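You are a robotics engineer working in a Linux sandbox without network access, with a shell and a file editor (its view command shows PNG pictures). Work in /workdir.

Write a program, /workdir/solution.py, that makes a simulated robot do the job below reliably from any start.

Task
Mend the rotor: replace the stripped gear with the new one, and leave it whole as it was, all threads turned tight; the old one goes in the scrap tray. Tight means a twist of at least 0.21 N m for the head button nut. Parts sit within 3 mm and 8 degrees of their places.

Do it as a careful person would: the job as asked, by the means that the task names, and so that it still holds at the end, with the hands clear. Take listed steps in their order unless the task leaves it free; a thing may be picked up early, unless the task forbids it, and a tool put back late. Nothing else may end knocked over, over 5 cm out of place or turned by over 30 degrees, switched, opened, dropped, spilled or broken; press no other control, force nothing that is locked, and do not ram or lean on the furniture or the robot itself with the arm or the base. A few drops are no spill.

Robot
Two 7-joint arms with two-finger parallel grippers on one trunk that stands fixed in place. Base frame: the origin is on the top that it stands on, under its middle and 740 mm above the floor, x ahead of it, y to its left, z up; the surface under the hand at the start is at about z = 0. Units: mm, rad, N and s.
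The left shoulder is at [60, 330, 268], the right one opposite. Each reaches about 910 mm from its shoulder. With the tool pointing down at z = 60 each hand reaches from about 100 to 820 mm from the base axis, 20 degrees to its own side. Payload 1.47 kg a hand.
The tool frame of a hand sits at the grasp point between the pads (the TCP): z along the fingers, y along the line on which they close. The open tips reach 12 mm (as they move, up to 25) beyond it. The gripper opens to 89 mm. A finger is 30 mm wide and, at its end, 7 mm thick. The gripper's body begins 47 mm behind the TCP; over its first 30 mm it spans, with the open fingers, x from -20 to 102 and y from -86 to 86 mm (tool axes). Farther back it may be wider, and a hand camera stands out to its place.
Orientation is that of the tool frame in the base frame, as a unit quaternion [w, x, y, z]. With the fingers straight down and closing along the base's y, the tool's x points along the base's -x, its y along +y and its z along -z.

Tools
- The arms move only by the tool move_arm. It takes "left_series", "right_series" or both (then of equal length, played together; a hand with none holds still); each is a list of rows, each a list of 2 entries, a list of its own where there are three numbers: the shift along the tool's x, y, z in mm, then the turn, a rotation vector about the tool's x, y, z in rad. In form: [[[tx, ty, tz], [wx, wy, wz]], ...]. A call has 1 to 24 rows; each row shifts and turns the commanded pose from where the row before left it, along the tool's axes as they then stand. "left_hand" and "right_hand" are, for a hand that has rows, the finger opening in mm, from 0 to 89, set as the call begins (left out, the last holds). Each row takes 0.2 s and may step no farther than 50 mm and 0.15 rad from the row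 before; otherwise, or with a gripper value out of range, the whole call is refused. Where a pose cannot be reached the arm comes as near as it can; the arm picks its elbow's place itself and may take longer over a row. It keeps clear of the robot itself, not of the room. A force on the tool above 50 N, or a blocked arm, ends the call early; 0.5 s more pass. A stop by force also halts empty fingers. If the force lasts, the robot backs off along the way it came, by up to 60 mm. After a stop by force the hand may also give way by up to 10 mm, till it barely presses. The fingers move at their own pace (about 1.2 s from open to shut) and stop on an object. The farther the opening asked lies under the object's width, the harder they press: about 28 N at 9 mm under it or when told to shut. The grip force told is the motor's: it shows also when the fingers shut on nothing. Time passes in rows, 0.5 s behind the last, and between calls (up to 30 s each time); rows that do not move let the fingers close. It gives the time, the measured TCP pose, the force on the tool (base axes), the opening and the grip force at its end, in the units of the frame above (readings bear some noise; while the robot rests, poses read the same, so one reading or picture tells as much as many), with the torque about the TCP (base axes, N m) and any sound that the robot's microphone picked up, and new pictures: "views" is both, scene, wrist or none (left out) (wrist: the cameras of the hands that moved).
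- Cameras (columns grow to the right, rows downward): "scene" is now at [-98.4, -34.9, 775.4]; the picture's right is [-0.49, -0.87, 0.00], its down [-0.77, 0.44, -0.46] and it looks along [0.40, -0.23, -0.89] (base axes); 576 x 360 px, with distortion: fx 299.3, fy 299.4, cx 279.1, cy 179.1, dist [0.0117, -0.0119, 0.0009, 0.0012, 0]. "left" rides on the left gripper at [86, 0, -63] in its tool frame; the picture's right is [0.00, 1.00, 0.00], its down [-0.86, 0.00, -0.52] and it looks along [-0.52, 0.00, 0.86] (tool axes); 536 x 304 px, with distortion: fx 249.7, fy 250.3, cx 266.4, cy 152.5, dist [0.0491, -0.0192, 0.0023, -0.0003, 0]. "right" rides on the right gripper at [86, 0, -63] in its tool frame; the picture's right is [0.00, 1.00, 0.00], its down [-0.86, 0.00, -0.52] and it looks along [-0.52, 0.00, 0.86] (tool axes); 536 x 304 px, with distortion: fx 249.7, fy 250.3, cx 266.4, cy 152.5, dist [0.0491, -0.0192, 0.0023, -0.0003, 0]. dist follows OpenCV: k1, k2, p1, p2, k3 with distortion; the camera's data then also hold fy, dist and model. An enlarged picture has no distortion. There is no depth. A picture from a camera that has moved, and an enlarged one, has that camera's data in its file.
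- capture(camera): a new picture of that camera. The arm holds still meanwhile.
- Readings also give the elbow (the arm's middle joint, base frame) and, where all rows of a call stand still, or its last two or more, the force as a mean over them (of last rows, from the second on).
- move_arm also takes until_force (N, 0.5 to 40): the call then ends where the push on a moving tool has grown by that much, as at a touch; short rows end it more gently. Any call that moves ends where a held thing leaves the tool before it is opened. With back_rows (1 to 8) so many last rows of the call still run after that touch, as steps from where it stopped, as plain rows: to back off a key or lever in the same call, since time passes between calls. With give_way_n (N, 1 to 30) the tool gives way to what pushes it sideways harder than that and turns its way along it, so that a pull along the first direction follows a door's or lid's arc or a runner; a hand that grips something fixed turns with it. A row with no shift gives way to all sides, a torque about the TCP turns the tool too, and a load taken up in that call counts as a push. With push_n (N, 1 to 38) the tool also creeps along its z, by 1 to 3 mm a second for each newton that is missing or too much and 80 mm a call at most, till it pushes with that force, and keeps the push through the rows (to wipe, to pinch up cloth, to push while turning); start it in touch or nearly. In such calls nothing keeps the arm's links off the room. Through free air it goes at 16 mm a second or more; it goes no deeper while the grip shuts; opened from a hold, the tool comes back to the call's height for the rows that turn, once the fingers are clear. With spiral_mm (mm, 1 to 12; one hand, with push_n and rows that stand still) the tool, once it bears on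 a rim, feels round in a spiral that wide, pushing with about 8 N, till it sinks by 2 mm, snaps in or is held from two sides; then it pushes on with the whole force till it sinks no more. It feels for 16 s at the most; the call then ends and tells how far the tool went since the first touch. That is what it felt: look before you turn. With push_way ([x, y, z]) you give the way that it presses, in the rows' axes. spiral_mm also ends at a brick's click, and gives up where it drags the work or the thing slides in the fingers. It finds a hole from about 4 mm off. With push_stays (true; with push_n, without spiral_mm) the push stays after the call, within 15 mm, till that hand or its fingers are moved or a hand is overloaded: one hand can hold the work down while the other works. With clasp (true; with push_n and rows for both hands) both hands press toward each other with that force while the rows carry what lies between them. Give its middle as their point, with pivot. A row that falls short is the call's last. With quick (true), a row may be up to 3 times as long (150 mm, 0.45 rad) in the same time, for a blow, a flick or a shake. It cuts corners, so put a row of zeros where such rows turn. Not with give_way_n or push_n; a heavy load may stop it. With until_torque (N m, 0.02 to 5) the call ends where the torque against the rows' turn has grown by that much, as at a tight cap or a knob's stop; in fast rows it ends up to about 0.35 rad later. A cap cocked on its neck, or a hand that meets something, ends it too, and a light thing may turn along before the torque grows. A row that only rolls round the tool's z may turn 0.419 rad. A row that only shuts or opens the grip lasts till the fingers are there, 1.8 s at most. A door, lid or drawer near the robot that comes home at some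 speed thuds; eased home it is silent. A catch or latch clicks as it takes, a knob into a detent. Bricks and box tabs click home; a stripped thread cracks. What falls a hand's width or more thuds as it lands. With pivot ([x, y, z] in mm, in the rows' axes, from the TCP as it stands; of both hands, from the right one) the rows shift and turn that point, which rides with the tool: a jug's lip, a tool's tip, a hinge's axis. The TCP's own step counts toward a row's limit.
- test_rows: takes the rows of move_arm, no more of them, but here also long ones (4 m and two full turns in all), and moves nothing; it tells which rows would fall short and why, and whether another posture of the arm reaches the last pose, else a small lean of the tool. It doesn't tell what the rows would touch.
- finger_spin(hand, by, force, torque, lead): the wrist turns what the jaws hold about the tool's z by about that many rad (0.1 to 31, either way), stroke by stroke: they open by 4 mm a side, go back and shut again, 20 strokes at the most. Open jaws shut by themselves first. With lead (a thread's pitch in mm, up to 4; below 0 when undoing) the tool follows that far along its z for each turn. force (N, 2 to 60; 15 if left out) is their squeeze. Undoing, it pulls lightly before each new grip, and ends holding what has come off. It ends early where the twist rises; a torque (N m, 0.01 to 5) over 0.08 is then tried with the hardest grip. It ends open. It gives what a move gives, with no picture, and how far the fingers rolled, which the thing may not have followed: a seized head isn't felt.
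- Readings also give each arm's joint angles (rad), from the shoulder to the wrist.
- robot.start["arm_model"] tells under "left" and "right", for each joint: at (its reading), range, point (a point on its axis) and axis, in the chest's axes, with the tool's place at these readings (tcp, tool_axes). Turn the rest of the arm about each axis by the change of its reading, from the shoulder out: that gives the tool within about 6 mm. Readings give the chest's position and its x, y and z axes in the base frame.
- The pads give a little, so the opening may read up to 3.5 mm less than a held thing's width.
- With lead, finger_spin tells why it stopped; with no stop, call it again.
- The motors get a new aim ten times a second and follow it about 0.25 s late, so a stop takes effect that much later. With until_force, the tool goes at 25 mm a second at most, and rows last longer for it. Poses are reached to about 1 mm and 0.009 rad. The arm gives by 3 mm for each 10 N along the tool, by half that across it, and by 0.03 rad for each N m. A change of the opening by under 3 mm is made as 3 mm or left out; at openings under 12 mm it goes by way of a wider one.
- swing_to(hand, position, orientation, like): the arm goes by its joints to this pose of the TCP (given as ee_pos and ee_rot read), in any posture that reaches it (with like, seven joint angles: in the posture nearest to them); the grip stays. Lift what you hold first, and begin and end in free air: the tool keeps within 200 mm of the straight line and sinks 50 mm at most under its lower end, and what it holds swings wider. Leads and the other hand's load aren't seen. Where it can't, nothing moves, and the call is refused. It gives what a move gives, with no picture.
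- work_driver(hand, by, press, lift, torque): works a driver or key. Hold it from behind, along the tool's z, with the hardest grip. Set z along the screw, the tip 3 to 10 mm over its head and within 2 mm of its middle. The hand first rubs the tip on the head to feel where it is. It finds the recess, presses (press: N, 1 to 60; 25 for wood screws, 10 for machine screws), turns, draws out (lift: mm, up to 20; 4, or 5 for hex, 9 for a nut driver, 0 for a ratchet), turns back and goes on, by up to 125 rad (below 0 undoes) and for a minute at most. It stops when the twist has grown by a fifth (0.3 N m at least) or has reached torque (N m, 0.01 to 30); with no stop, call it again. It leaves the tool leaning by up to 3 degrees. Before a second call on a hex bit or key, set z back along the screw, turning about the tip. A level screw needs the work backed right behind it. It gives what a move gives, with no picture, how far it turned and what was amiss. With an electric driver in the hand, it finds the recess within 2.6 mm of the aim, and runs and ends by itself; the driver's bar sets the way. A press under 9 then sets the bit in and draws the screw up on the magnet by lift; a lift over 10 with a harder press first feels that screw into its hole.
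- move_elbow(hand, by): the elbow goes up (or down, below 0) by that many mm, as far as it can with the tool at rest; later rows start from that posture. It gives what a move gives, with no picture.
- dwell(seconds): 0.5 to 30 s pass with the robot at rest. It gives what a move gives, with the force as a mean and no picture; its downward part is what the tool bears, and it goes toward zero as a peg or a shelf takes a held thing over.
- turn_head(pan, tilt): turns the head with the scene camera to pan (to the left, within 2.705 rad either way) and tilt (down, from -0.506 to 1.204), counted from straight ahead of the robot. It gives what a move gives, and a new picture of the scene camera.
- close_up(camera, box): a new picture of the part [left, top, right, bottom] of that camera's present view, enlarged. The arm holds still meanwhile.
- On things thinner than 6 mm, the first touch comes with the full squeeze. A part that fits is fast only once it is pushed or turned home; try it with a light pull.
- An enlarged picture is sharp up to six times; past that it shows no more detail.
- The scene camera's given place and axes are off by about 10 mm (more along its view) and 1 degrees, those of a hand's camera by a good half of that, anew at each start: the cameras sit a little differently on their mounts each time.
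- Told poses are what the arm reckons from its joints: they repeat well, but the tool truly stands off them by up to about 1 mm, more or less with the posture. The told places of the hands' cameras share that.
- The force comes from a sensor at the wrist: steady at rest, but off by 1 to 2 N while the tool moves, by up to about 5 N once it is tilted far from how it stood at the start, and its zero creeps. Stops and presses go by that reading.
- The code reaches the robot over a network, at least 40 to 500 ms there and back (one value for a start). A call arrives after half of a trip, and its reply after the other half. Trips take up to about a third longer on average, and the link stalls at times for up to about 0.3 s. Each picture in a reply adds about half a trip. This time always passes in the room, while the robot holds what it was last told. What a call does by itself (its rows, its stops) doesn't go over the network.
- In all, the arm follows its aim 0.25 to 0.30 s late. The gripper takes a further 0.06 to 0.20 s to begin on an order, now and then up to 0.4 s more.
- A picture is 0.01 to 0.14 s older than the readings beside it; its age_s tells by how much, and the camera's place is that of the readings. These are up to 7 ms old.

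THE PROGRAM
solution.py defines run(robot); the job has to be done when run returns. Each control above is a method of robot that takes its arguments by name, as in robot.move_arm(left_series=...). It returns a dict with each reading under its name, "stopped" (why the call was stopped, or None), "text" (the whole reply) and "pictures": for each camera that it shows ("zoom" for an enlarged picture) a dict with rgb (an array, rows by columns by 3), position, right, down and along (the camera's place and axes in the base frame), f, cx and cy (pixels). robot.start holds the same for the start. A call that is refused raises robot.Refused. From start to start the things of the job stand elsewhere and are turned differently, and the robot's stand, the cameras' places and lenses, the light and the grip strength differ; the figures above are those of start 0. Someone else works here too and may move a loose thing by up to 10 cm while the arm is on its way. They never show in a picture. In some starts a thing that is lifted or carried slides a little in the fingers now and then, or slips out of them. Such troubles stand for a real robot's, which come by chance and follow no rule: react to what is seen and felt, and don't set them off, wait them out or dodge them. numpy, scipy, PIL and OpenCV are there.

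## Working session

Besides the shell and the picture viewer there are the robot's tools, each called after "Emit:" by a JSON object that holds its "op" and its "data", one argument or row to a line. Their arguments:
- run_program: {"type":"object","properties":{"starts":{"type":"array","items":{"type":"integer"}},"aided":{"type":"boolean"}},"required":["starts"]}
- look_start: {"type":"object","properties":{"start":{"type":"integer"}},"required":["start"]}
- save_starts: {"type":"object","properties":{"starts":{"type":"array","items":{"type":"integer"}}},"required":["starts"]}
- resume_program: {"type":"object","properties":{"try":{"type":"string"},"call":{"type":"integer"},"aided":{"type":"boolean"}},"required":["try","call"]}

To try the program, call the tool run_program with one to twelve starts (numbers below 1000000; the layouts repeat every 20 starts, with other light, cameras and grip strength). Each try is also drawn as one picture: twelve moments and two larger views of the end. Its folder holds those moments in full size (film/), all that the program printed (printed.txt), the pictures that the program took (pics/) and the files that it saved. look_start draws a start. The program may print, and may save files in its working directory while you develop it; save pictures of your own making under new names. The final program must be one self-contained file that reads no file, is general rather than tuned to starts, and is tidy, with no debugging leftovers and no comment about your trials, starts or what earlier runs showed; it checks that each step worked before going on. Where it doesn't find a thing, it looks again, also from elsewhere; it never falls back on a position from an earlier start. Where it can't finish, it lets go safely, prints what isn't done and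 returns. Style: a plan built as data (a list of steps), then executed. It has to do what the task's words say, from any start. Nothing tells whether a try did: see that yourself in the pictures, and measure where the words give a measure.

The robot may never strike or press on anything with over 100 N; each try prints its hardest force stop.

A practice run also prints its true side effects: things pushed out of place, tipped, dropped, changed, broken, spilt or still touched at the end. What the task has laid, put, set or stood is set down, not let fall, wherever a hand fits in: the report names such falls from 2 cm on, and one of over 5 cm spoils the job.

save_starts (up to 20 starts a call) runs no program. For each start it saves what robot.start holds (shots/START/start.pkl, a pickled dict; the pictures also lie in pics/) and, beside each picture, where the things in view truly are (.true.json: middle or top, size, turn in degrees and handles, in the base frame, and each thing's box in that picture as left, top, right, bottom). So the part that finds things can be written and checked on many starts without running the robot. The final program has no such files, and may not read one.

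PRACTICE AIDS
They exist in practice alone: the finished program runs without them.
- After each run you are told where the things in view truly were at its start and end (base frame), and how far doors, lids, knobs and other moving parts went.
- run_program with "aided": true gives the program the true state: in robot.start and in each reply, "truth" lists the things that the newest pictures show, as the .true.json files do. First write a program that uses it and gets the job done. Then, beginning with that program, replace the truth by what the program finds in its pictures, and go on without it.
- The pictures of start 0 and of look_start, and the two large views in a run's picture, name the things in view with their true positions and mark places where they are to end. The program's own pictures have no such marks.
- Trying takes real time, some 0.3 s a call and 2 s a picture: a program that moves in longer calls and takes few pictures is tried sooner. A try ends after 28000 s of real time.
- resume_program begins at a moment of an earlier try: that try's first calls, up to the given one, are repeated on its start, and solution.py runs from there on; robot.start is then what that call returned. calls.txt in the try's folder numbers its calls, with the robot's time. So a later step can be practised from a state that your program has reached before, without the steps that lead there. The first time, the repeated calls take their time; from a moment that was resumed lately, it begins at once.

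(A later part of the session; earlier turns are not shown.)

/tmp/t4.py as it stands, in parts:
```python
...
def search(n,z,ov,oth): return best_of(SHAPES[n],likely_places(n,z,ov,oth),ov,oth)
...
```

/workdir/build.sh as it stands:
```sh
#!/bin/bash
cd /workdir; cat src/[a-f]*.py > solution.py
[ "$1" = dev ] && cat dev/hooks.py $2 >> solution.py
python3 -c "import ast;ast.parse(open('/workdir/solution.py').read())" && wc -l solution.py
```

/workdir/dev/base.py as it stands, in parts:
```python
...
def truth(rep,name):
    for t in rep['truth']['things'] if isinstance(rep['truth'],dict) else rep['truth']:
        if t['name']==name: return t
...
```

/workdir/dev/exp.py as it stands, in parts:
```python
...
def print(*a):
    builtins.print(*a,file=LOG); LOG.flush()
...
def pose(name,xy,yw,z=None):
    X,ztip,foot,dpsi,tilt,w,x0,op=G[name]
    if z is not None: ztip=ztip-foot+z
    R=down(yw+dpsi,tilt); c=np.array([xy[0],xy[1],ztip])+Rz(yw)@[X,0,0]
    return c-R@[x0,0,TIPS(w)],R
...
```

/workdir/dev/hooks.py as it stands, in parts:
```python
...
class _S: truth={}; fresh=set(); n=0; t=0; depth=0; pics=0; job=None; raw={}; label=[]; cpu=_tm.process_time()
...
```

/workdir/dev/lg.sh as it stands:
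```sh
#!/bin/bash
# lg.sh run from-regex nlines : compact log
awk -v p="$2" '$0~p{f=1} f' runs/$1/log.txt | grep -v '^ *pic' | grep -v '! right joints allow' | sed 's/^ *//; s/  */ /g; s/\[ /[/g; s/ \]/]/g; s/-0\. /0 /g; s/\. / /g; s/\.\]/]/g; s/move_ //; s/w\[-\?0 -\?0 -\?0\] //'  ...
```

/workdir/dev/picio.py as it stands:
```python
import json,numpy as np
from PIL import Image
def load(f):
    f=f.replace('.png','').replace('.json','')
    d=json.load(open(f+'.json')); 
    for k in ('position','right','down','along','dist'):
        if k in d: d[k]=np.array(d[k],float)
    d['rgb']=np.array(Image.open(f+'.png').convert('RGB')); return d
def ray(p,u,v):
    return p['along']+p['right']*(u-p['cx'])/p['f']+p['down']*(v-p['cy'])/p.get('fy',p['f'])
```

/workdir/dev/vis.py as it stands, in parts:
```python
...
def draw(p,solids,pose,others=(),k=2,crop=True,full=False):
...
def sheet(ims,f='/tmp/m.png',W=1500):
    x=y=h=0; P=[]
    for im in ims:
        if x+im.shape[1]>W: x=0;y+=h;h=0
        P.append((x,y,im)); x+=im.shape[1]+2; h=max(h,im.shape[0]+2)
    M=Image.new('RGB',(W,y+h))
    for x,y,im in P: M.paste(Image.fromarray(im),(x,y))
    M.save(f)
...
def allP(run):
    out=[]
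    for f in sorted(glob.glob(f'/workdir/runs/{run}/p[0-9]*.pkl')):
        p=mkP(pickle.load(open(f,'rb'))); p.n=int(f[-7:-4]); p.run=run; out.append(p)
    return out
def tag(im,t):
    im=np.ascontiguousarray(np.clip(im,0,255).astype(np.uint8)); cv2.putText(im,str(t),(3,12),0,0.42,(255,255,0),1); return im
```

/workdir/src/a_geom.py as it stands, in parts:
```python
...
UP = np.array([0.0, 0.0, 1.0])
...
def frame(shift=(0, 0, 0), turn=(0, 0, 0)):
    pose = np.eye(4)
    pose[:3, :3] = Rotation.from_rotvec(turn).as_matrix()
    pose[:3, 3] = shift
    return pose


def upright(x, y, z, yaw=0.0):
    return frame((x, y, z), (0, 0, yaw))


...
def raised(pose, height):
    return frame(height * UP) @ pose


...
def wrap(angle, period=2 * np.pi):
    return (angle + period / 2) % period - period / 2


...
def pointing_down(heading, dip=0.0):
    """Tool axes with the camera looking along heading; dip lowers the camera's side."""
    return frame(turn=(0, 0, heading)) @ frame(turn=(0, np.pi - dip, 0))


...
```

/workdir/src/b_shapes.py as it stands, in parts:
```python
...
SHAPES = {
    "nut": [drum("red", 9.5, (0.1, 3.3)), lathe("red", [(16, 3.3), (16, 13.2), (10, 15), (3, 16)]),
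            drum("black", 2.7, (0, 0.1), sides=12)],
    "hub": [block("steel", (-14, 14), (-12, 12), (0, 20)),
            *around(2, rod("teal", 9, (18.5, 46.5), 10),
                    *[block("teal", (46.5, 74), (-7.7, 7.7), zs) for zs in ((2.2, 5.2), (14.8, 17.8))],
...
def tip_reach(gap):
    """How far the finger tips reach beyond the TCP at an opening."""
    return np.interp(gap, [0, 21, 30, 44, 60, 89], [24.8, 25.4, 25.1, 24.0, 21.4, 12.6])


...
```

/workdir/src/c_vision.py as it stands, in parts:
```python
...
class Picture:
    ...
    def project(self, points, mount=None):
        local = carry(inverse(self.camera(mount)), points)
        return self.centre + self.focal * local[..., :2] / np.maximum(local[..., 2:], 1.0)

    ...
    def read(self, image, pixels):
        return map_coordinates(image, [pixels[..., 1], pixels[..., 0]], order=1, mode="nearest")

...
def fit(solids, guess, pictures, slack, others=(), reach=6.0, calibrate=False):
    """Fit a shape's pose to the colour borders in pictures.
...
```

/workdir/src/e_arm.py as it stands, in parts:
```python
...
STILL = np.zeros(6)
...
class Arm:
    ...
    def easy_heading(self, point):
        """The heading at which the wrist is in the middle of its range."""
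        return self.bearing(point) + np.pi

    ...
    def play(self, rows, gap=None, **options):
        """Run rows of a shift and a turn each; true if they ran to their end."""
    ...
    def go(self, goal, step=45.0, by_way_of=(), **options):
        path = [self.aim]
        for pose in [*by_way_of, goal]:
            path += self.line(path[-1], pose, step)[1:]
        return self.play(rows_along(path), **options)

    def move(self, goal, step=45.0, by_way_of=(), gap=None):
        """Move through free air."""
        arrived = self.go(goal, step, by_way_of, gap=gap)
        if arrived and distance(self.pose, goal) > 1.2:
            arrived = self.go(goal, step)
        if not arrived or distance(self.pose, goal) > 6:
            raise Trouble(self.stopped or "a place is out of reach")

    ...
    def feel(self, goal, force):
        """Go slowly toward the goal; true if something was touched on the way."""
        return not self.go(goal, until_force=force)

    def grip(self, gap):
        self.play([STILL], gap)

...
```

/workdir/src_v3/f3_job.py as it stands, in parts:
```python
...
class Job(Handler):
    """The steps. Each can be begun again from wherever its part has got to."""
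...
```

```bash
cd /workdir && dev/lg.sh 028_start51 "> mount collar" 42 200; grep -h "< locate" runs/028*/log.txt | sed 's/  */ /g; s/\[ /[/g' | awk '{gsub(/\]/,""); if ($7+0>0.5) print}' | head
```

```text
> mount collar
> take_properly collar
> get_hold collar
> pick_up collar
> locate collar
#212 t427.2 n8 d[119.6 -107.9 -25.5] w[0.04 0.75 0.24] p[440.8,-34.9,236.5] F[0.0,-0.1,0.1] Mz0.0 gap39.2/0.0 q[0.6,-0.1,0.1,2.1,-0.2,1.0,1.0] 
#213 t427.2 close_up 
#214 t430.8 n13 d[-3.1 -53.4 -0.6] w[0.35 0 -1.77] p[400.6,11.4,236.5] F[-0.1,0.0,-0.1] Mz0.01 gap39.2/0.1 q[0.7,-0.0,0.0,2.1,0.2,1.0,-1.0] 
#215 t430.8 close_up 
> spot collar [1 9 17 25 33 41 49] ([402.04 -28.39 9],70)
fit 1s/2p agree 0.63 d[0.3 -0.5 0.8] w[0 0 2.6] -> [402.3 -28.5 9.8 2.6 0]
fit 1s/2p agree 0.28 d[0.3 -3.5 -0.2] w[0 0 -0.7] -> [402.3 -23.5 32.8 -0.7 0]
< spot [402.3 -28.5 9.8 29.9 0] 
> settled collar [402.3 -28.5 9.8 29.9 0]
fit 1s/2p agree 0.66 d[-0.9 0.2 0.2] w[0.7 5.6 -0] -> [401.4 -28.8 10 30 5.6]
fit 1s/2p agree 0.80 d[-1.4 1.3 0.7] w[6.3 7.8 -0] -> [399.7 -28.4 10.9 30.5 15]
fit 1s/2p agree 0.59 d[2 -1.5 0.3] -> [402.2 -28.6 9.3 30.5 0]
< settled [399.7 -28.4 10.9 30.5 15] 
< locate [399.7 -28.4 10.9 30.5 15] err [-2.3 -0.4 1.9] 0.0
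> best_grasp collar
#216 t430.8 test_rows 
< best_grasp ([399.7 -28.4 10.9 60.6 15],G21,[402.9 -25.2 42.2 153.4 159.2],35.0) 
#217 t435.1 n12 d[-27.7 -10.2 -1.9] w[0.07 -0.6 -1] {'right_hand': 35.0} p[405.8,-19.7,239.4] F[0.1,-0.1,-0.1] Mz-0.02 gap34.9/0.0 q[0.8,0.0,0.1,2.0,-0.4,1.2,-1.6] 
#218 t436.6 n4 d[50.1 21.5 143.7] {'right_hand': 35.0} p[405.9,-19.0,86.7] F[0.2,0.1,0.1] Mz-0.04 gap35.3/0.1 q[0.8,0.2,0.0,2.2,-0.5,0.8,-1.4] 
> still_there collar
#219 t436.6 close_up 
fit 1s/1p agree 0.62 d[-1.1 2.9 -0.2] w[0 0 -0.1] -> [397.3 -26.4 11.2 30.4 15]
< still_there True [399.7 -28.4 10.9 30.5 15] err [-2.3 -0.4 1.9] 0.0
> reach_down collar [402.9 -25.2 42.2 153.4 159.2]
#220 t439.4 n1 d[14.7 0 42.1] {'until_force': 5} p[402.0,-24.5,41.8] F[-0.2,-0.1,0.1] Mz-0.01 gap35.3/0.1 q[0.8,0.3,0.0,2.2,-0.5,0.7,-1.4] 
> still_there collar
#221 t439.4 close_up 
fit 1s/1p agree 0.52 d[0.3 -0.2 0.1] -> [400 -28.4 10.9 30.5 15]
< still_there True [399.7 -28.4 10.9 30.5 15] err [-2.3 -0.4 1.9] 0.0
#222 t441.3 n1 d[0 0 0] {'right_hand': 10.0} p[402.3,-24.2,42.3] F[0.3,0.2,0.6] Mz-0.02 gap19.4/24.9 q[0.8,0.3,0.0,2.2,-0.5,0.7,-1.4] 
~ collar [403 -28 9 40] tilt 4
#223 t442.5 n2 d[-6.5 -2.8 -18.7] p[402.2,-24.7,61.9] F[0.1,-0.2,-0.4] Mz-0.01 gap19.4/24.9 q[0.8,0.3,0.0,2.2,-0.5,0.8,-1.4] 
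~ collar [403 -29 28 40] tilt 4
DRIFT collar [-2.1 1.3 3.1] tilt -11 yaw 0
< pick_up held collar [399.9 -28.4 30.4 60.8 14.9] err [-3.1 0.6 2.4] -0.0
< get_hold held collar [399.9 -28.4 30.4 60.8 14.9] err [-3.1 0.6 2.4] -0.0
< take_properly held collar [399.9 -28.4 30.4 60.8 14.9] err [-3.1 0.6 2.4] -0.0
 < locate [133.5 56.9 7.8 46.3 7.9 err [2.5 -1.1 9.8 0.3
 < locate [208.1 -76.2 11.6 1.6 15.5 err [1.1 -3.2 2.6 -0.0
 < locate [145.5 56.7 7.1 34.1 8.9 err [1.5 -1.3 7.1 0.1
 < locate [142.6 61. 8.5 50.2 8.7 err [2.6 0. 9.5 0.2
 < locate [399.7 -28.4 10.9 30.5 15.  err [-2.3 -0.4 1.9 0.0
 < locate [143.8 -69.8 6.8 2.3 8.6 err [1.8 -0.8 9.8 -0.7
```

```bash
cd /workdir && python3 - <<'E'
import glob,re,numpy as np
rows=[]
for f in sorted(glob.glob('runs/02[1-9]*/log.txt')+glob.glob('runs/018*/log.txt')):
    L=[l for l in open(f) if 'pic' not in l]
    for i,l in enumerate(L):
        m=re.match(r' *> settled (.*?) \[',l)
        if m and all('fit' in L[i+k] for k in (1,2,3)):
            a=float(re.search(r'agree (\S+)',L[i+2])[1]); b=float(re.search(r'agree (\S+)',L[i+3])[1]); lean=float(L[i+2].strip().rstrip(']').split()[-1])
            if a-b>0.1: rows.append((m[1],f[5:16],a,b,lean))
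for r in sorted(rows): 
    if r[2]>0.42: print(r)
E
```

```text
('collar', '021_start14', 0.69, 0.54, 10.4)
('collar', '025_start4/', 0.62, 0.47, 8.6)
('collar', '027_start1/', 0.79, 0.62, 15.7)
('collar', '027_start1/', 0.79, 0.62, 16.5)
('collar', '027_start13', 0.82, 0.65, 15.5)
('collar', '028_start41', 0.77, 0.6, 15.5)
('collar', '028_start41', 0.8, 0.61, 15.5)
('collar', '028_start41', 0.81, 0.58, 15.5)
('collar', '028_start43', 0.83, 0.71, 14.1)
('collar', '028_start43', 0.84, 0.7, 15.0)
('collar', '028_start44', 0.81, 0.65, 15.8)
('collar', '028_start45', 0.8, 0.61, 15.5)
('collar', '028_start46', 0.81, 0.64, 15.3)
('collar', '028_start46', 0.81, 0.65, 15.8)
('collar', '028_start51', 0.8, 0.59, 15.0)
('collar', '028_start52', 0.81, 0.63, 15.2)
('collar', '028_start54', 0.8, 0.63, 14.9)
('collar', '028_start56', 0.8, 0.63, 14.9)
('collar on its side', '025_start4/', 0.49, 0.33, 5.5)
('collar on its side', '025_start4/', 0.49, 0.33, 5.5)
('collar on its side', '028_start43', 0.6, 0.48, 13.2)
('collar on its side', '028_start43', 0.6, 0.48, 13.2)
('new gear', '021_start11', 0.85, 0.44, 8.2)
('new gear', '021_start6/', 0.9, 0.41, 9.2)
('new gear', '021_start9/', 0.89, 0.44, 8.6)
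('new gear', '027_start1/', 0.87, 0.46, 7.9)
('new gear', '027_start13', 0.88, 0.45, 8.3)
('new gear', '028_start41', 0.86, 0.43, 7.9)
('new gear', '028_start44', 0.86, 0.06, 0.2)
('new gear', '028_start44', 0.87, 0.21, 0.5)
('new gear', '028_start46', 0.88, 0.43, 8.9)
('new gear', '028_start51', 0.89, 0.42, 8.7)
('new gear', '028_start52', 0.86, 0.43, 8.6)
('nut', '021_start15', 0.79, 0.64, 13.0)
('nut', '028_start51', 0.84, 0.64, 15.1)
('nut on its side', '022_start2/', 0.93, 0.72, 4.8)
('nut on its side', '023_start2/', 0.61, 0.5, 5.4)
('nut on its side', '023_start2/', 0.94, 0.67, 4.5)
('old gear', '021_start14', 0.7, 0.58, 1.1)
('old gear', '021_start14', 0.7, 0.58, 1.2)
('old gear', '028_start51', 0.7, 0.51, 0.9)
('old gear', '028_start54', 0.68, 0.58, 1.7)
('old gear', '028_start54', 0.69, 0.57, 1.2)
('swashplate', '025_start1/', 0.44, 0.05, 2.9)
('swashplate', '027_start1/', 0.45, 0.1, 2.5)
('swashplate', '027_start7/', 0.44, 0.2, 4.0)
('swashplate', '027_start7/', 0.45, 0.07, 3.6)
('swashplate', '027_start7/', 0.45, 0.11, 2.7)
('swashplate on its back', '025_start4/', 0.87, 0.24, 3.3)
('swashplate on its back', '027_start1/', 0.87, 0.2, 2.4)
('swashplate on its back', '027_start1/', 0.87, 0.25, 2.3)
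('swashplate on its back', '027_start1/', 0.88, 0.25, 2.6)
('swashplate on its back', '027_start13', 0.82, 0.24, 4.7)
('swashplate on its back', '028_start51', 0.66, 0.19, 0.7)
('swashplate on its side', '027_start1/', 0.55, 0.33, 7.4)
('swashplate on its side', '027_start12', 0.46, 0.27, 5.7)
('swashplate on its side', '027_start12', 0.46, 0.36, 4.3)
('swashplate on its side', '027_start13', 0.46, 0.3, 3.6)
```

```bash
cd /workdir && cat > /tmp/c.py <<'E'
exec(open('/workdir/dev/vis.py').read())
ims=[]
for run in ('028_start51','028_start41','028_start43'):
    for n in ('collar','nut'):
      c=0
      for p in allP(run):
        if p.label[-1]=='locate' and n in p.fresh and n in p.state['loose'] and np.abs(p.project(p.truth[n][:3,3]+8*UP)-p.size/2).max()<40 and c<2:
            T,a=fit(SHAPES[n],p.truth[n],[p],(2,2,.1,0,0,0),reach=4); c+=1
            ims.append(tag(draw(p,SHAPES[n],T,k=3 if n=='collar' else 2)*1.3,f'{a:.2f}'))
sheet(ims)
E
python3 /tmp/c.py
```

```text
(no output)
```

View /tmp/m.png

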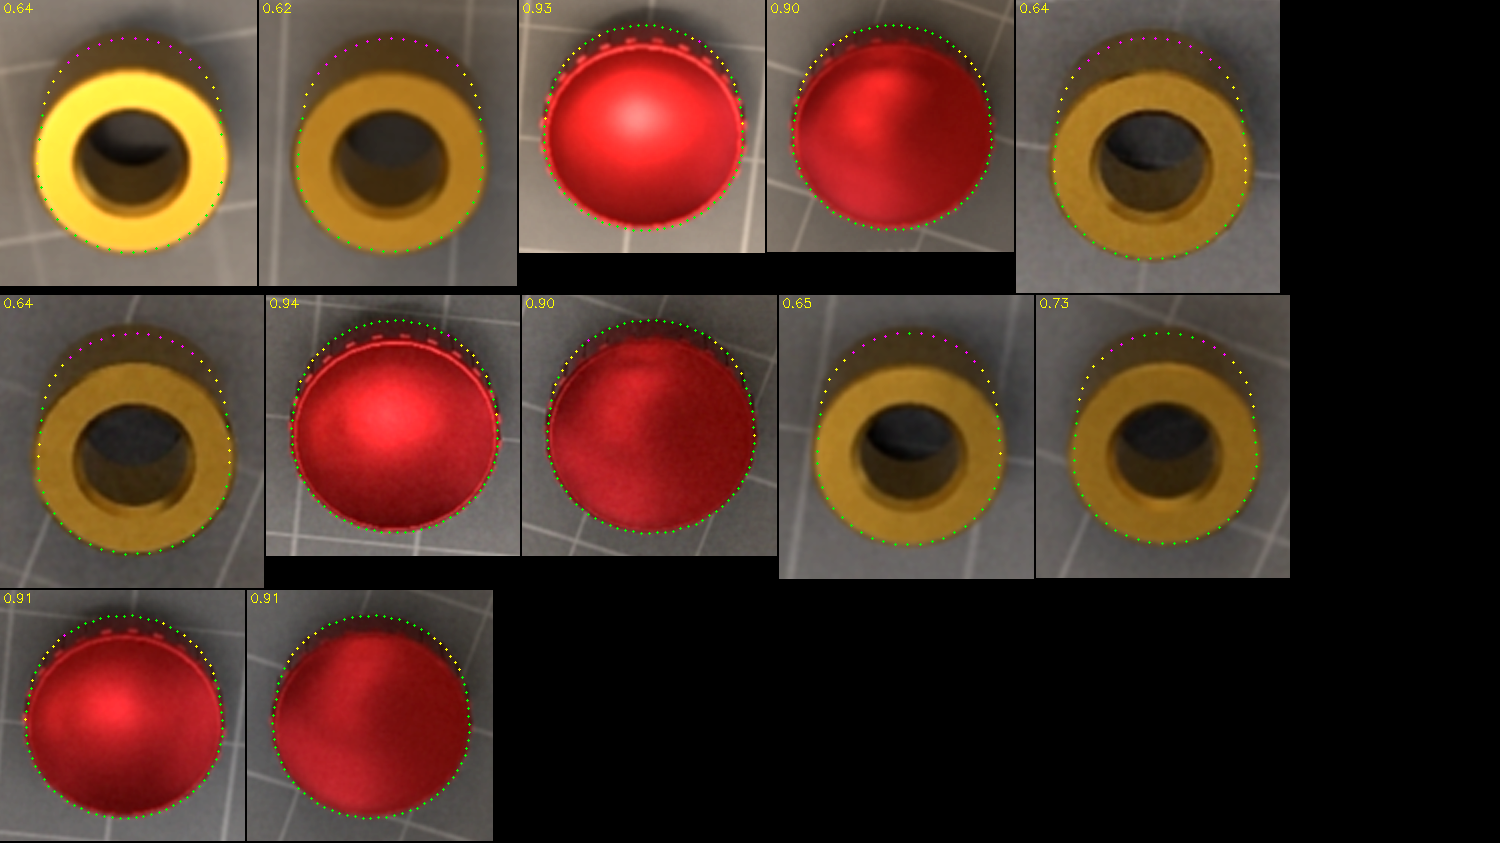

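```bash
cd /workdir && for s in 41 43; do echo == $s; dev/lg.sh 028_start$s "> mount collar" 60 190 | grep -v "^fit\|^>\|close_up\|spot" | awk '/best_grasp|settled/{f=1} f' | sed '/RAISED/q' ; done; for s in 44 46; do echo == $s; dev/lg.sh 028_start$s "> set_aside collar" 60 190 | grep -v "^fit\|^>\|close_up\|spot" | sed '/RAISED/q' | tail -14 ; done
```

```text
== 41
< settled [210.2 -76.3 9 135.9 0] 
< locate [210.2 -76.3 9 135.9 0] err [0.2 -1.3 0] -0.0
#219 t426.5 test_rows 
< best_grasp ([210.2 -76.3 9 150.9 0],G21,[213.1 -71.2 40.1 60.9 148],35.0) 
#220 t428.5 n1 d[0 0 0] {'hand': 'right','by': 200} p[197.6,-39.2,236.4] F[-0.3,-0.4,0.1] Mz-0.04 gap39.1/0.0 q[1.4,-0.7,-0.3,2.6,-0.1,1.0,-0.8] 
! right hand out of reach, approached as far as the arm can: row 1
#221 t431.5 n12 d[-30.2 16.5 -0.4] w[0.15 -0.75 0.84] {'right_hand': 35.0} p[213.2,-71.3,240.6] F[-1.0,0.4,0.5] Mz0.1 gap35.1/0.2 q[1.2,-0.1,-0.2,2.1,-0.0,1.7,-0.0] 
#222 t433.0 n4 d[82.1 0 131.4] {'right_hand': 35.0} p[212.5,-71.2,85.4] F[-1.4,0.2,0.8] Mz0.12 gap35.1/0.1 q[1.2,0.1,-0.1,2.3,0.0,1.2,-0.0] 
< still_there True [210.2 -76.3 9 135.9 0] err [0.2 -1.3 0] -0.0
#224 t435.6 n1 d[23.8 0 38.2] {'until_force': 5} p[212.8,-71.5,40.5] F[-0.9,0.1,0.1] Mz0.08 gap35.1/0.0 q[1.2,0.2,-0.1,2.3,0.0,1.1,-0.0] 
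< still_there True [210.2 -76.3 9 135.9 0] err [0.2 -1.3 0] -0.0
#226 t437.3 n1 d[0 0 0] {'right_hand': 10.0} p[212.8,-71.3,40.4] F[-0.8,0.2,0.8] Mz0.08 gap20.0/25.4 q[1.2,0.2,-0.1,2.3,0.0,1.1,-0.0] 
#227 t438.4 n2 d[-10.6 0 -17] p[212.3,-71.5,60.7] F[-0.9,0.2,0.6] Mz0.07 gap20.0/0.0 q[1.2,0.2,-0.1,2.3,0.0,1.2,-0.0] 
~ collar [208 -73 9 121] tilt 7
DRIFT collar [12.6 -2.8 16.1] tilt 7 yaw -0
< pick_up held collar [209.4 -76.3 29.3 150.8 0.3] err [1.4 -3.3 20.3] 0.0
< get_hold held collar [209.4 -76.3 29.3 150.8 0.3] err [1.4 -3.3 20.3] 0.0
< take_properly held collar [209.4 -76.3 29.3 150.8 0.3] err [1.4 -3.3 20.3] 0.0
#228 t439.2 n14 d[-153.9 81.8 -116] w[-0.59 0 -0.95] p[212.8,-71.2,65.7] F[-1.1,0.0,0.3] Mz0.08 gap9.9/0.0 q[1.2,0.2,-0.1,2.3,0.0,1.2,-0.0] STOP stopped in row 1 (right hand): the held thing
~ collar [207 -73 9 121] tilt 0
DRIFT collar [14.4 -3.9 20.9] tilt -0 yaw -0
RAISED Trouble('stopped in row 1 (right hand): the held thing left the tool; the commanded pose is now the measured one')
== 43
< settled [294.1 73.8 9 -104.3 0] 
< locate [294.1 73.8 9 -104.3 0] err [0.1 -0.2 0] -0.0
#223 t440.8 test_rows 
< best_grasp ([294.1 73.8 9 15.7 0],G21,[292.5 79.4 40.1 105.7 148],35.0) 
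#224 t443.9 n7 d[-33.2 2 0.4] w[0.02 -0.75 0.1] {'right_hand': 35.0} p[293.9,79.4,240.3] F[-0.4,0.5,-0.4] Mz0.02 gap35.3/0.0 q[1.0,0.4,0.2,1.5,-0.4,1.7,-0.5] 
#225 t444.8 n1 d[0 -0.6 -0] p[292.3,79.6,240.6] F[-0.3,0.1,-0.1] Mz0.03 gap35.3/0.1 q[1.0,0.4,0.2,1.5,-0.4,1.7,-0.5] 
#226 t446.2 n4 d[82.1 0 131.4] {'right_hand': 35.0} p[292.5,80.0,85.4] F[0.3,0.5,0.0] Mz-0.03 gap35.3/0.1 q[1.0,0.5,0.2,1.7,-0.4,1.4,-0.4] 
< still_there True [294.1 73.8 9 -104.3 0] err [0.1 -0.2 0] -0.0
#228 t449.0 n1 d[23.8 0 38.2] {'until_force': 5} p[292.1,79.4,40.1] F[0.2,-0.2,-0.2] Mz0.0 gap35.3/0.0 q[1.0,0.6,0.2,1.8,-0.5,1.3,-0.4] 
< still_there True [294.1 73.8 9 -104.3 0] err [0.1 -0.2 0] -0.0
#230 t450.8 n1 d[0 0 0] {'right_hand': 10.0} p[292.0,79.5,40.3] F[-0.3,-0.2,-0.1] Mz0.04 gap20.5/24.7 q[1.0,0.6,0.2,1.8,-0.5,1.3,-0.4] 
#231 t451.8 n2 d[-10.6 0 -17] p[292.2,79.3,60.5] F[-0.2,0.2,-0.6] Mz0.01 gap15.8/1.2 q[1.0,0.6,0.2,1.8,-0.4,1.3,-0.4] 
~ collar [294 74 9 -98] tilt 0
DRIFT collar [11.2 0.4 16.8] tilt -0 yaw 0
< pick_up held collar [293.8 73.4 29.2 15.5 0.1] err [-0.2 -0.6 20.2] -0.0
< get_hold held collar [293.8 73.4 29.2 15.5 0.1] err [-0.2 -0.6 20.2] -0.0
< take_properly held collar [293.8 73.4 29.2 15.5 0.1] err [-0.2 -0.6 20.2] -0.0
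#232 t452.6 n18 d[-278.4 88.8 -37.9] w[0.84 0 1.34] p[292.1,79.6,63.8] F[0.1,0.3,-0.6] Mz-0.01 gap10.6/0.1 q[1.0,0.6,0.2,1.7,-0.4,1.3,-0.4] STOP stopped in row 1 (right hand): the held thing
DRIFT collar [12.5 0.4 19.9] tilt -0 yaw 0
RAISED Trouble('stopped in row 1 (right hand): the held thing left the tool; the commanded pose is now the measured one')
== 44
#143 t291.4 n4 d[0 0 -165.4] p[282.0,45.6,239.2] F[-0.7,-0.2,-0.6] Mz0.0 gap42.4/0.0 q[0.9,-0.1,0.2,2.1,0.0,1.1,0.5] 
#144 t292.3 n1 d[0 0.5 -0] p[282.7,45.3,239.5] F[-0.5,-0.1,-0.5] Mz0.0 gap42.4/0.1 q[0.9,-0.1,0.2,2.1,0.0,1.1,0.5] 
#145 t294.9 n9 d[-50.5 168.3 8.1] w[0.16 -0.56 0.56] {'right_hand': 35.0} p[276.5,-133.2,241.0] F[-0.6,-0.4,-0.6] Mz-0.05 gap35.2/0.0 q[0.6,-0.2,-0.1,2.2,0.3,1.6,0.5] 
#146 t295.8 n1 d[0 0.1 0.2] p[276.4,-133.1,241.0] F[-0.8,-0.5,-0.5] Mz-0.06 gap35.2/0.1 q[0.6,-0.2,-0.1,2.2,0.3,1.6,0.5] 
< rotor_in_place True 
#148 t302.9 n4 d[76.6 0.2 122.8] {'until_force': 5} p[275.6,-135.3,95.4] F[-0.8,-0.5,-0.5] Mz-0.06 gap35.2/0.1 q[0.6,0.0,-0.1,2.5,0.3,1.2,0.4] 
#149 t305.9 n8 d[0 0 0] {'give_way_n': 2,'right_hand': 10.0} p[275.8,-134.4,95.6] F[-0.5,0.0,-0.5] Mz-0.06 gap20.8/26.7 q[0.6,0.0,-0.1,2.5,0.3,1.2,0.4] 
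#150 t309.2 n3 d[-58.7 0.3 -94.2] {'until_force': 9} p[275.6,-134.4,159.7] F[-1.2,0.7,-1.9] Mz-0.11 gap10.4/0.1 q[0.6,-0.1,-0.1,2.4,0.3,1.4,0.4] STOP stopped in row 2 (right hand): the held 
~ collar [270 -134 65 -92] tilt 0
DRIFT collar [33.3 0.1 54] tilt -0 yaw -0
#151 t310.7 n4 d[0 0 0] {'give_way_n': 1} p[275.8,-134.4,159.9] F[-0.4,-0.5,-0.6] Mz-0.06 gap10.4/0.0 q[0.6,-0.1,-0.1,2.4,0.3,1.4,0.4] 
DRIFT collar [33.4 -0.1 54.1] tilt -0 yaw -0
RAISED Trouble('the collar has slipped from the fingers')
== 46
~ collar [304 -151 176 -94] tilt 0
< draw_off held collar [303.2 -150.9 176.5 -93.9 0] err [-0.8 0.1 0.5] 0.0
< take_off held collar [303.2 -150.9 176.5 -93.9 0] err [-0.8 0.1 0.5] 0.0
< get_hold held collar [303.2 -150.9 176.5 -93.9 0] err [-0.8 0.1 0.5] 0.0
#238 t497.3 test_rows 
#239 t503.8 n17 d[146 -77.8 54.8] w[-0.87 0.01 -1.39] p[336.1,-16.3,85.4] F[0.2,-0.2,-0.4] Mz-0.03 gap20.8/27.4 q[0.8,0.4,0.2,2.0,-0.4,1.3,-0.3] 
~ collar [336 -21 53 0] tilt 0
#240 t504.9 n1 d[0.2 0 0.9] p[336.0,-16.2,84.1] F[0.2,0.0,-0.5] Mz-0.02 gap20.8/26.8 q[0.8,0.4,0.2,2.0,-0.4,1.3,-0.3] 
< carry_to held collar [336 -21.6 52.6 -0.1 0.5] err [0 -0.6 0.6] 0.0
< check_hold True held collar [336 -21.6 52.6 -0.1 0.5] err [0 -0.6 0.6] 0.0
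#242 t507.2 n2 d[27.9 -0.4 45] {'until_force': 2.5} p[335.7,-16.2,59.1] F[0.3,0.0,-0.3] Mz-0.03 gap10.5/0.1 q[0.8,0.4,0.2,2.0,-0.4,1.3,-0.3] STOP stopped in row 1 (right hand): the held thin
~ collar [335 -21 9 -13] tilt 0
DRIFT collar [10.8 -0.9 15.3] tilt -0 yaw 0
RAISED Trouble('the collar has slipped from the fingers')
```

```bash
cd /workdir && python3 - <<'E'
import glob,re,numpy as np,collections
C=collections.Counter(); S=collections.Counter()
for f in sorted(glob.glob('runs/02[1-9]*/log.txt')+glob.glob('runs/01[78]*/log.txt')):
    L=open(f).read().split('\n'); cur=None
    for i,l in enumerate(L):
        m=re.match(r' *> (pick_up|take_off) (.*?) *$',l)
        if m: cur=m[2].strip(); kind=m[1]; t0=None
        m=re.search(r"t([\d.]+) move_.*right_hand.* p\[(\S+)\] F\S+ Mz\S+ gap([\d.]+)/([\d.]+)",l)
        if m and cur and float(m[4])>10 and t0 is None:
            t0=float(m[1]); g=m[3],m[4],m[2].split(',')[2]; C[cur]+=1; lost=False
            for l2 in L[i+1:i+60]:
                m2=re.search(r"t([\d.]+) move_.*gap([\d.]+)/([\d.]+)",l2)
                if 'right_hand' in l2 and 'move_' in l2: break
                if m2 and float(m2[3])<6: lost=float(m2[1])-t0; break
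            if lost: S[cur]+=1
            if lost or (cur=='collar' and kind=='pick_up' and f[5:8]>'020'): print(f[5:16],kind,cur,g,'LOST %.1f'%lost if lost else '')
print(C,S)
E
```

```text
024_start3/ pick_up hub on its side ('20.0', '28.0', '45.6') LOST 4.0
025_start4/ pick_up collar ('20.8', '27.8', '40.8') 
025_start4/ pick_up collar ('20.8', '26.4', '40.3') 
027_start1/ pick_up collar ('20.9', '27.7', '40.1') 
027_start1/ pick_up collar ('20.9', '27.1', '40.3') 
027_start13 pick_up collar ('20.8', '27.8', '40.4') 
027_start13 pick_up collar ('20.8', '26.7', '40.0') 
028_start41 pick_up collar ('20.0', '25.4', '40.4') LOST 1.1
028_start41 pick_up collar ('19.7', '23.2', '44.8') LOST 1.0
028_start41 pick_up collar ('20.3', '26.2', '40.2') 
028_start43 pick_up collar ('20.5', '24.7', '40.3') LOST 1.0
028_start43 pick_up collar ('19.5', '23.3', '40.3') 
028_start44 take_off collar ('20.8', '26.7', '95.6') LOST 3.3
028_start44 pick_up new gear ('26.8', '27.9', '47.9') LOST 6.4
028_start44 pick_up collar ('20.8', '28.0', '39.5') 
028_start45 pick_up collar ('20.9', '26.2', '40.6') 
028_start46 take_off driver ('30.7', '27.9', '145.0') LOST 9.6
028_start46 pick_up driver ('30.7', '28.0', '36.8') LOST 6.2
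028_start46 take_off collar ('20.8', '27.2', '96.7') LOST 15.3
028_start46 pick_up collar ('20.8', '27.0', '39.7') 
028_start46 pick_up collar ('20.8', '26.9', '40.1') 
028_start49 pick_up collar ('20.7', '27.0', '39.5') 
028_start51 pick_up collar ('19.4', '24.9', '42.3') 
028_start51 pick_up nut ('31.3', '26.7', '39.1') LOST 4.9
028_start52 pick_up collar ('20.9', '27.6', '39.6') 
028_start54 pick_up collar ('20.5', '24.7', '40.9') 
028_start56 pick_up collar ('20.8', '27.0', '40.8') 
028_start57 pick_up collar ('20.9', '26.6', '40.7') 
Counter({'hub': 52, 'driver': 47, 'swashplate': 38, 'collar': 36, 'bridge': 29, 'nut': 17, 'new gear': 15, 'hub on its side': 14, 'old gear': 14, 'driver on its back': 11, 'nut on its side': 7, 'driver on its side': 6, 'swashplate on its back': 4, 'nut on its back': 3, 'collar on its side': 3, 'swashplate on its side': 2, 'hub on its back': 1}) Counter({'collar': 5, 'driver': 2, 'hub on its side': 1, 'new gear': 1, 'nut': 1})
```

```bash
cd /workdir && cat > dev/x_collar.py <<'E'

def _run(robot):
    j=Job(robot); arm=j.arm; _S.job=j
    def attempt(tips,shift,dip=32):
        arm.play([STILL],35)
        robot.capture(camera='right')
        T=_S.truth['collar']; x,y=T[:2,3]
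        goal=upright(x,y,9+tips,arm.easy_heading(T[:3,3])+0.3)@pointing_down(0,np.radians(dip))@frame((-shift,0,-tip_reach(21)))
        arm.move(raised(goal,30)); touched=arm.feel(goal,5); z=arm.pose[2,3]-goal[2,3]
        arm.grip(10); g1=arm.gap; r=robot.move_arm(right_series=[[[0,0,0],[0,0,0]]]*2); g2=r['right_finger_gap'],r['right_grasp_force']
        arm.go(raised(arm.aim,8),step=8); held=arm.squeezing; g3=arm.gap
        arm.feel(goal,3); arm.grip(35); arm.move(raised(arm.aim,30))
        print(tips,shift,dip,'touch' if touched else '',round(z,1),g1,g2,held,g3,_S.raw['collar']['tilt'])
    for a in [(4.8,9),(6.3,9),(7.8,9),(3.3,9),(4.8,11),(4.8,7),(6,5),(7.5,5),(9,5),(7.5,2),(9,2),(4.8,9,20),(4,9,20),(6,9,20),(4.8,9)]: attempt(*a)
E
./build.sh dev dev/x_collar.py
```

```text
1735 solution.py
```

Emit:
{"op": "resume_program", "data": {
  "try": "runs/028_start43",
  "call": 225,
  "aided": true
}}

```text
start 43: the program ran to its end; ended at 445 s after 0 calls; force stops 0; side effects: none; picture: runs/029_start43/film.png
truly, at the start (base frame, mm): mast stand middle [268.0, -181.0, 88.0], turned -75.0 degrees; tail drive gear middle [268.0, -181.0, 39.0], turned -75.0 degrees; new gear middle [154.0, 25.0, 20.0], turned 33.0 degrees; bearing bridge middle [280.0, -177.0, 96.0], turned -75.0 degrees; swashplate middle [279.0, -178.0, 105.0], turned -75.0 degrees; swash driver middle [268.0, -181.0, 124.0], turned -75.0 degrees; rotor hub middle [268.0, -181.0, 145.0], turned -75.0 degrees; head button nut middle [268.0, -181.0, 163.0], turned -75.0 degrees; stripped gear middle [268.0, -181.0, 54.0], turned -75.0 degrees; scrap top [320.0, -400.0, 13.0], turned -90.0 degrees; scrap tray middle [320.0, -400.0, 22.0], turned -90.0 degrees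; rotor leaflet middle [555.0, -123.0, 133.0], turned -91.0 degrees; grey kit board middle [290.0, -140.0, 11.0], turned -90.0 degrees
truly, at the end (base frame, mm): mast stand middle [268.0, -181.0, 88.0], turned -75.0 degrees; tail drive gear middle [268.0, -181.0, 39.0], turned -75.0 degrees; new gear middle [268.0, -181.0, 54.0], turned -15.0 degrees; shaft collar middle [294.0, 74.0, 16.0], turned -105.0 degrees; bearing bridge middle [391.0, -160.0, 26.0], turned -90.0 degrees; swashplate middle [390.0, -30.0, 21.0], turned -30.0 degrees; swash driver middle [329.0, 135.0, 16.0], turned -120.0 degrees; rotor hub middle [372.0, 68.0, 19.0], turned -120.0 degrees; head button nut middle [377.0, 164.0, 17.0], turned -29.0 degrees; stripped gear middle [320.0, -400.0, 24.0], turned -135.0 degrees; scrap top [320.0, -400.0, 13.0], turned -90.0 degrees; grey kit board middle [290.0, -140.0, 11.0], turned -90.0 degrees; rotor leaflet middle [555.0, -123.0, 133.0], turned -91.0 degrees
bot))
         ~~~~^^^^^^^^^^^^^^^
  File "solution.py", line 1724, in _run
    j=Job(robot); arm=j.arm; _S.job=j
  File "solution.py", line 1386, in __init__
    super().__init__(robot)
    ~~~~~~~~~~~~~~~~^^^^^^^
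  File "solution.py", line 1095, in __init__
    super().__init__(robot)
    ~~~~~~~~~~~~~~~~^^^^^^^
  File "solution.py", line 811, in __init__
    self.eye = Eye(self.arm, self.load)
               ~~~^^^^^^^^^^^^^^^^^^^^^
  File "solution.py", line 770, in __init__
    data = arm.robot.start["pictures"][arm.side]
           ~~~~~~~~~~~~~~~~~~~~~~~~~~~^^^^^^^^^^
KeyError: 'right'

t 0 calls 0 pics 0
```

```bash
cd /workdir && sed -i 's/j=Job(robot); arm=j.arm; _S.job=j/arm=Arm(robot,"right")/' dev/x_collar.py && ./build.sh dev dev/x_collar.py
```

```text
1735 solution.py
```

Emit:
{"op": "resume_program", "data": {
  "try": "runs/028_start43",
  "call": 225,
  "aided": true
}}

```text
start 43: the program ran to its end; ended at 606 s after 150 calls; force stops 0; side effects: none; picture: runs/030_start43/film.png
truly, at the start (base frame, mm): mast stand middle [268.0, -181.0, 88.0], turned -75.0 degrees; tail drive gear middle [268.0, -181.0, 39.0], turned -75.0 degrees; new gear middle [154.0, 25.0, 20.0], turned 33.0 degrees; bearing bridge middle [280.0, -177.0, 96.0], turned -75.0 degrees; swashplate middle [279.0, -178.0, 105.0], turned -75.0 degrees; swash driver middle [268.0, -181.0, 124.0], turned -75.0 degrees; rotor hub middle [268.0, -181.0, 145.0], turned -75.0 degrees; head button nut middle [268.0, -181.0, 163.0], turned -75.0 degrees; stripped gear middle [268.0, -181.0, 54.0], turned -75.0 degrees; scrap top [320.0, -400.0, 13.0], turned -90.0 degrees; scrap tray middle [320.0, -400.0, 22.0], turned -90.0 degrees; rotor leaflet middle [555.0, -123.0, 133.0], turned -91.0 degrees; grey kit board middle [290.0, -140.0, 11.0], turned -90.0 degrees
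truly, at the end (base frame, mm): mast stand middle [268.0, -181.0, 88.0], turned -75.0 degrees; tail drive gear middle [268.0, -181.0, 39.0], turned -75.0 degrees; new gear middle [268.0, -181.0, 54.0], turned -15.0 degrees; shaft collar middle [284.0, 75.0, 16.0], turned -108.0 degrees; bearing bridge middle [391.0, -160.0, 26.0], turned -90.0 degrees; swashplate middle [390.0, -30.0, 21.0], turned -30.0 degrees; swash driver middle [329.0, 135.0, 16.0], turned -120.0 degrees; rotor hub middle [372.0, 68.0, 19.0], turned -120.0 degrees; stripped gear middle [320.0, -400.0, 24.0], turned -135.0 degrees; grey kit board middle [290.0, -140.0, 11.0], turned -90.0 degrees; rotor leaflet middle [555.0, -123.0, 133.0], turned -91.0 degrees; field tray middle [95.0, 530.0, 15.0], turned 0.0 degrees
4.8 9 32  -0.5 20.8 (20.8, 26.9) True 20.8 0
6.3 9 32  -0.7 20.8 (20.8, 27.8) True 20.8 0
7.8 9 32  -0.5 20.8 (20.8, 28.0) True 20.8 0
3.3 9 32  -0.2 20.8 (20.8, 27.7) True 20.8 0
4.8 11 32  -0.8 20.8 (20.8, 28.4) True 20.8 0
4.8 7 32  0.2 20.8 (20.8, 28.3) True 20.8 0
6 5 32  -0.6 20.8 (20.8, 28.1) True 20.8 0
7.5 5 32  -0.3 20.8 (20.8, 27.2) True 20.8 0
9 5 32  -0.4 20.8 (20.8, 27.7) True 20.8 0
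7.5 2 32  -0.6 20.8 (20.8, 28.1) True 20.8 0
9 2 32  -0.0 20.8 (20.8, 28.0) True 20.8 0
4.8 9 20  -0.5 20.8 (20.8, 27.6) True 20.8 0
4 9 20  -0.1 20.8 (20.8, 27.7) True 20.8 0
6 9 20  -0.3 20.8 (20.8, 28.1) True 20.8 0
4.8 9 32  0.3 20.8 (20.8, 27.8) True 20.8 0
t 605.8 calls 150 pics 0
```

```bash
cd /workdir && cat > dev/x_collar.py <<'E'

def _run(robot):
    arm=Arm(robot,"right")
    def attempt(rel,wait=0,side=0,to=10):
        arm.play([STILL],35)
        robot.capture(camera='right')
        T=_S.truth['collar']; x,y=T[:2,3]; y0=_S.raw['collar']['yaw']
        e=arm.easy_heading(T[:3,3]); h=e+wrap(np.radians(y0+rel)-e,np.pi/2)
        goal=upright(x,y,9+4.8,h)@pointing_down(0,np.radians(32))@frame((-9,side,-tip_reach(21)))
        arm.move(raised(goal,30)); arm.feel(goal,5)
        r=robot.move_arm(right_series=[[[0,0,0],[0,0,0]]],right_hand=to); g1=r['right_finger_gap'],r['right_grasp_force']; g2=''
        if wait: r=robot.move_arm(right_series=[[[0,0,0],[0,0,0]]]*wait); g2=r['right_finger_gap'],r['right_grasp_force']
        arm.go(raised(arm.aim,20),step=10); held=arm.squeezing; g3=arm.gap; t=_S.raw['collar']
        if held: arm.feel(raised(goal,-2),3)
        arm.grip(35); arm.move(raised(goal,30))
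        print(rel,side,g1,g2,held,g3,t['yaw']-y0,t['tilt'],t['foot_top_z'][0])
    for rel in range(0,90,5): attempt(rel)
E
./build.sh dev dev/x_collar.py; grep -h "~.*collar" runs/028_start43/log.txt | sed 's/.*\(collar \[[^]]*\]\).*/\1/' | head -8 | tr -s ' '
```

```text
1738 solution.py
collar [ 268. -181. 65. -75.]
collar [ 268. -182. 176. -75.]
collar [ 293. 74. 53. -105.]
collar [ 294. 74. 9. -105.]
collar [294. 74. 9. -98.]
collar [293. 75. 29. -98.]
collar [ 268. -182. 209. 173.]
collar [ 268. -181. 175. 174.]
```

Emit:
{"op": "resume_program", "data": {
  "try": "runs/028_start43",
  "call": 225,
  "aided": true
}}

```text
start 43: the program ran to its end; ended at 640 s after 163 calls; force stops 0; side effects: none; picture: runs/031_start43/film.png
truly, at the start (base frame, mm): mast stand middle [268.0, -181.0, 88.0], turned -75.0 degrees; tail drive gear middle [268.0, -181.0, 39.0], turned -75.0 degrees; new gear middle [154.0, 25.0, 20.0], turned 33.0 degrees; bearing bridge middle [280.0, -177.0, 96.0], turned -75.0 degrees; swashplate middle [279.0, -178.0, 105.0], turned -75.0 degrees; swash driver middle [268.0, -181.0, 124.0], turned -75.0 degrees; rotor hub middle [268.0, -181.0, 145.0], turned -75.0 degrees; head button nut middle [268.0, -181.0, 163.0], turned -75.0 degrees; stripped gear middle [268.0, -181.0, 54.0], turned -75.0 degrees; scrap top [320.0, -400.0, 13.0], turned -90.0 degrees; scrap tray middle [320.0, -400.0, 22.0], turned -90.0 degrees; rotor leaflet middle [555.0, -123.0, 133.0], turned -91.0 degrees; grey kit board middle [290.0, -140.0, 11.0], turned -90.0 degrees
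truly, at the end (base frame, mm): mast stand middle [268.0, -181.0, 88.0], turned -75.0 degrees; tail drive gear middle [268.0, -181.0, 39.0], turned -75.0 degrees; new gear middle [268.0, -181.0, 54.0], turned -15.0 degrees; shaft collar middle [291.0, 77.0, 16.0], turned -101.0 degrees; bearing bridge middle [391.0, -160.0, 26.0], turned -90.0 degrees; swashplate middle [390.0, -30.0, 21.0], turned -30.0 degrees; swash driver middle [329.0, 135.0, 16.0], turned -120.0 degrees; rotor hub middle [372.0, 68.0, 19.0], turned -120.0 degrees; stripped gear middle [320.0, -400.0, 24.0], turned -135.0 degrees; grey kit board middle [290.0, -140.0, 11.0], turned -90.0 degrees; rotor leaflet middle [555.0, -123.0, 133.0], turned -91.0 degrees; field tray middle [95.0, 530.0, 15.0], turned 0.0 degrees
0 0 (20.8, 26.8)  True 20.8 0.0 0 29.0
5 0 (20.8, 27.5)  True 20.8 0.0 0 28.0
10 0 (20.8, 26.7)  True 20.8 0.0 0 30.0
15 0 (19.5, 26.1)  True 19.5 -9.0 0 29.0
20 0 (19.1, 25.6)  True 19.1 -2.0 0 29.0
25 0 (19.5, 25.9)  True 19.5 2.0 0 29.0
30 0 (20.1, 27.1)  True 20.1 0.0 0 29.0
35 0 (20.8, 28.4)  True 20.8 0.0 0 28.0
40 0 (20.8, 27.6)  True 20.8 0.0 1 28.0
45 0 (20.8, 27.8)  True 20.8 0.0 0 29.0
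50 0 (20.8, 27.7)  True 20.8 0.0 0 29.0
55 0 (20.8, 27.3)  True 20.8 0.0 0 29.0
60 0 (20.1, 27.4)  True 20.1 0.0 0 29.0
65 0 (19.5, 23.7)  True 19.5 -3.0 1 29.0
70 0 (19.5, 25.4)  True 19.5 2.0 0 29.0
75 0 (19.1, 25.0)  True 19.1 7.0 1 29.0
80 0 (20.8, 27.6)  True 20.8 1.0 0 29.0
85 0 (20.8, 28.1)  True 20.8 0.0 0 30.0
t 639.5 calls 163 pics 0
```

```bash
cd /workdir && sed -i 's/    for rel in range(0,90,5): attempt(rel)/    for rel in (11,12,13,14,16,29,31,32,33,57,58,59,61,62,63,74,76,77,78,79,12,13,14,31): attempt(rel,side=[0,1.2,-1.2][rel%3])/' dev/x_collar.py; ./build.sh dev dev/x_collar.py
```

```text
1738 solution.py
```

Emit:
{"op": "resume_program", "data": {
  "try": "runs/028_start43",
  "call": 225,
  "aided": true
}}

```text
start 43: the program ran to its end; ended at 707 s after 220 calls; force stops 0; side effects: none; picture: runs/032_start43/film.png
truly, at the start (base frame, mm): mast stand middle [268.0, -181.0, 88.0], turned -75.0 degrees; tail drive gear middle [268.0, -181.0, 39.0], turned -75.0 degrees; new gear middle [154.0, 25.0, 20.0], turned 33.0 degrees; bearing bridge middle [280.0, -177.0, 96.0], turned -75.0 degrees; swashplate middle [279.0, -178.0, 105.0], turned -75.0 degrees; swash driver middle [268.0, -181.0, 124.0], turned -75.0 degrees; rotor hub middle [268.0, -181.0, 145.0], turned -75.0 degrees; head button nut middle [268.0, -181.0, 163.0], turned -75.0 degrees; stripped gear middle [268.0, -181.0, 54.0], turned -75.0 degrees; scrap top [320.0, -400.0, 13.0], turned -90.0 degrees; scrap tray middle [320.0, -400.0, 22.0], turned -90.0 degrees; rotor leaflet middle [555.0, -123.0, 133.0], turned -91.0 degrees; grey kit board middle [290.0, -140.0, 11.0], turned -90.0 degrees
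truly, at the end (base frame, mm): mast stand middle [268.0, -181.0, 88.0], turned -75.0 degrees; tail drive gear middle [268.0, -181.0, 39.0], turned -75.0 degrees; new gear middle [268.0, -181.0, 54.0], turned -15.0 degrees; shaft collar middle [285.0, 76.0, 16.0], turned -130.0 degrees; bearing bridge middle [391.0, -160.0, 26.0], turned -90.0 degrees; swashplate middle [390.0, -30.0, 21.0], turned -30.0 degrees; swash driver middle [329.0, 135.0, 16.0], turned -120.0 degrees; rotor hub middle [372.0, 68.0, 19.0], turned -120.0 degrees; stripped gear middle [320.0, -400.0, 24.0], turned -135.0 degrees; grey kit board middle [290.0, -140.0, 11.0], turned -90.0 degrees; rotor leaflet middle [555.0, -123.0, 133.0], turned -91.0 degrees; field tray middle [95.0, 530.0, 15.0], turned 0.0 degrees
11 -1.2 (20.5, 25.6)  True 20.5 0.0 0 29.0
12 0 (20.5, 28.0)  True 20.5 0.0 0 29.0
13 1.2 (20.5, 27.9)  True 20.5 -1.0 0 28.0
14 -1.2 (20.5, 24.4)  True 20.5 -1.0 0 29.0
16 1.2 (19.1, 25.0)  True 19.1 -6.0 0 29.0
29 -1.2 (19.1, 25.9)  True 19.1 7.0 0 29.0
31 1.2 (20.5, 27.1)  True 20.5 1.0 0 28.0
32 -1.2 (20.1, 25.0)  True 20.1 2.0 0 29.0
33 0 (20.5, 27.8)  True 20.5 0.0 0 29.0
57 0 (20.5, 27.9)  True 20.5 0.0 0 29.0
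58 1.2 (20.5, 27.9)  True 20.5 -1.0 0 29.0
59 -1.2 (19.5, 23.9)  True 19.5 -10.0 0 29.0
61 1.2 (19.1, 25.3)  True 19.1 -7.0 1 29.0
62 -1.2 (19.5, 25.9)  True 19.5 -5.0 0 29.0
63 0 (19.5, 25.8)  True 19.5 -5.0 0 29.0
74 -1.2 (19.5, 25.7)  True 19.5 7.0 0 29.0
76 1.2 (20.5, 26.6)  True 20.5 1.0 0 29.0
77 -1.2 (20.5, 25.4)  True 20.5 1.0 0 28.0
78 0 (20.5, 25.5)  True 20.5 0.0 0 29.0
79 1.2 (20.5, 28.1)  True 20.5 1.0 0 29.0
12 0 (20.5, 28.2)  True 20.5 -1.0 0 29.0
13 1.2 (20.5, 27.8)  True 20.5 -1.0 0 29.0
14 -1.2 (20.5, 25.3)  True 19.5 -7.0 1 30.0
31 1.2 (20.5, 27.5)  True 20.5 0.0 0 29.0
t 706.7 calls 220 pics 0
```

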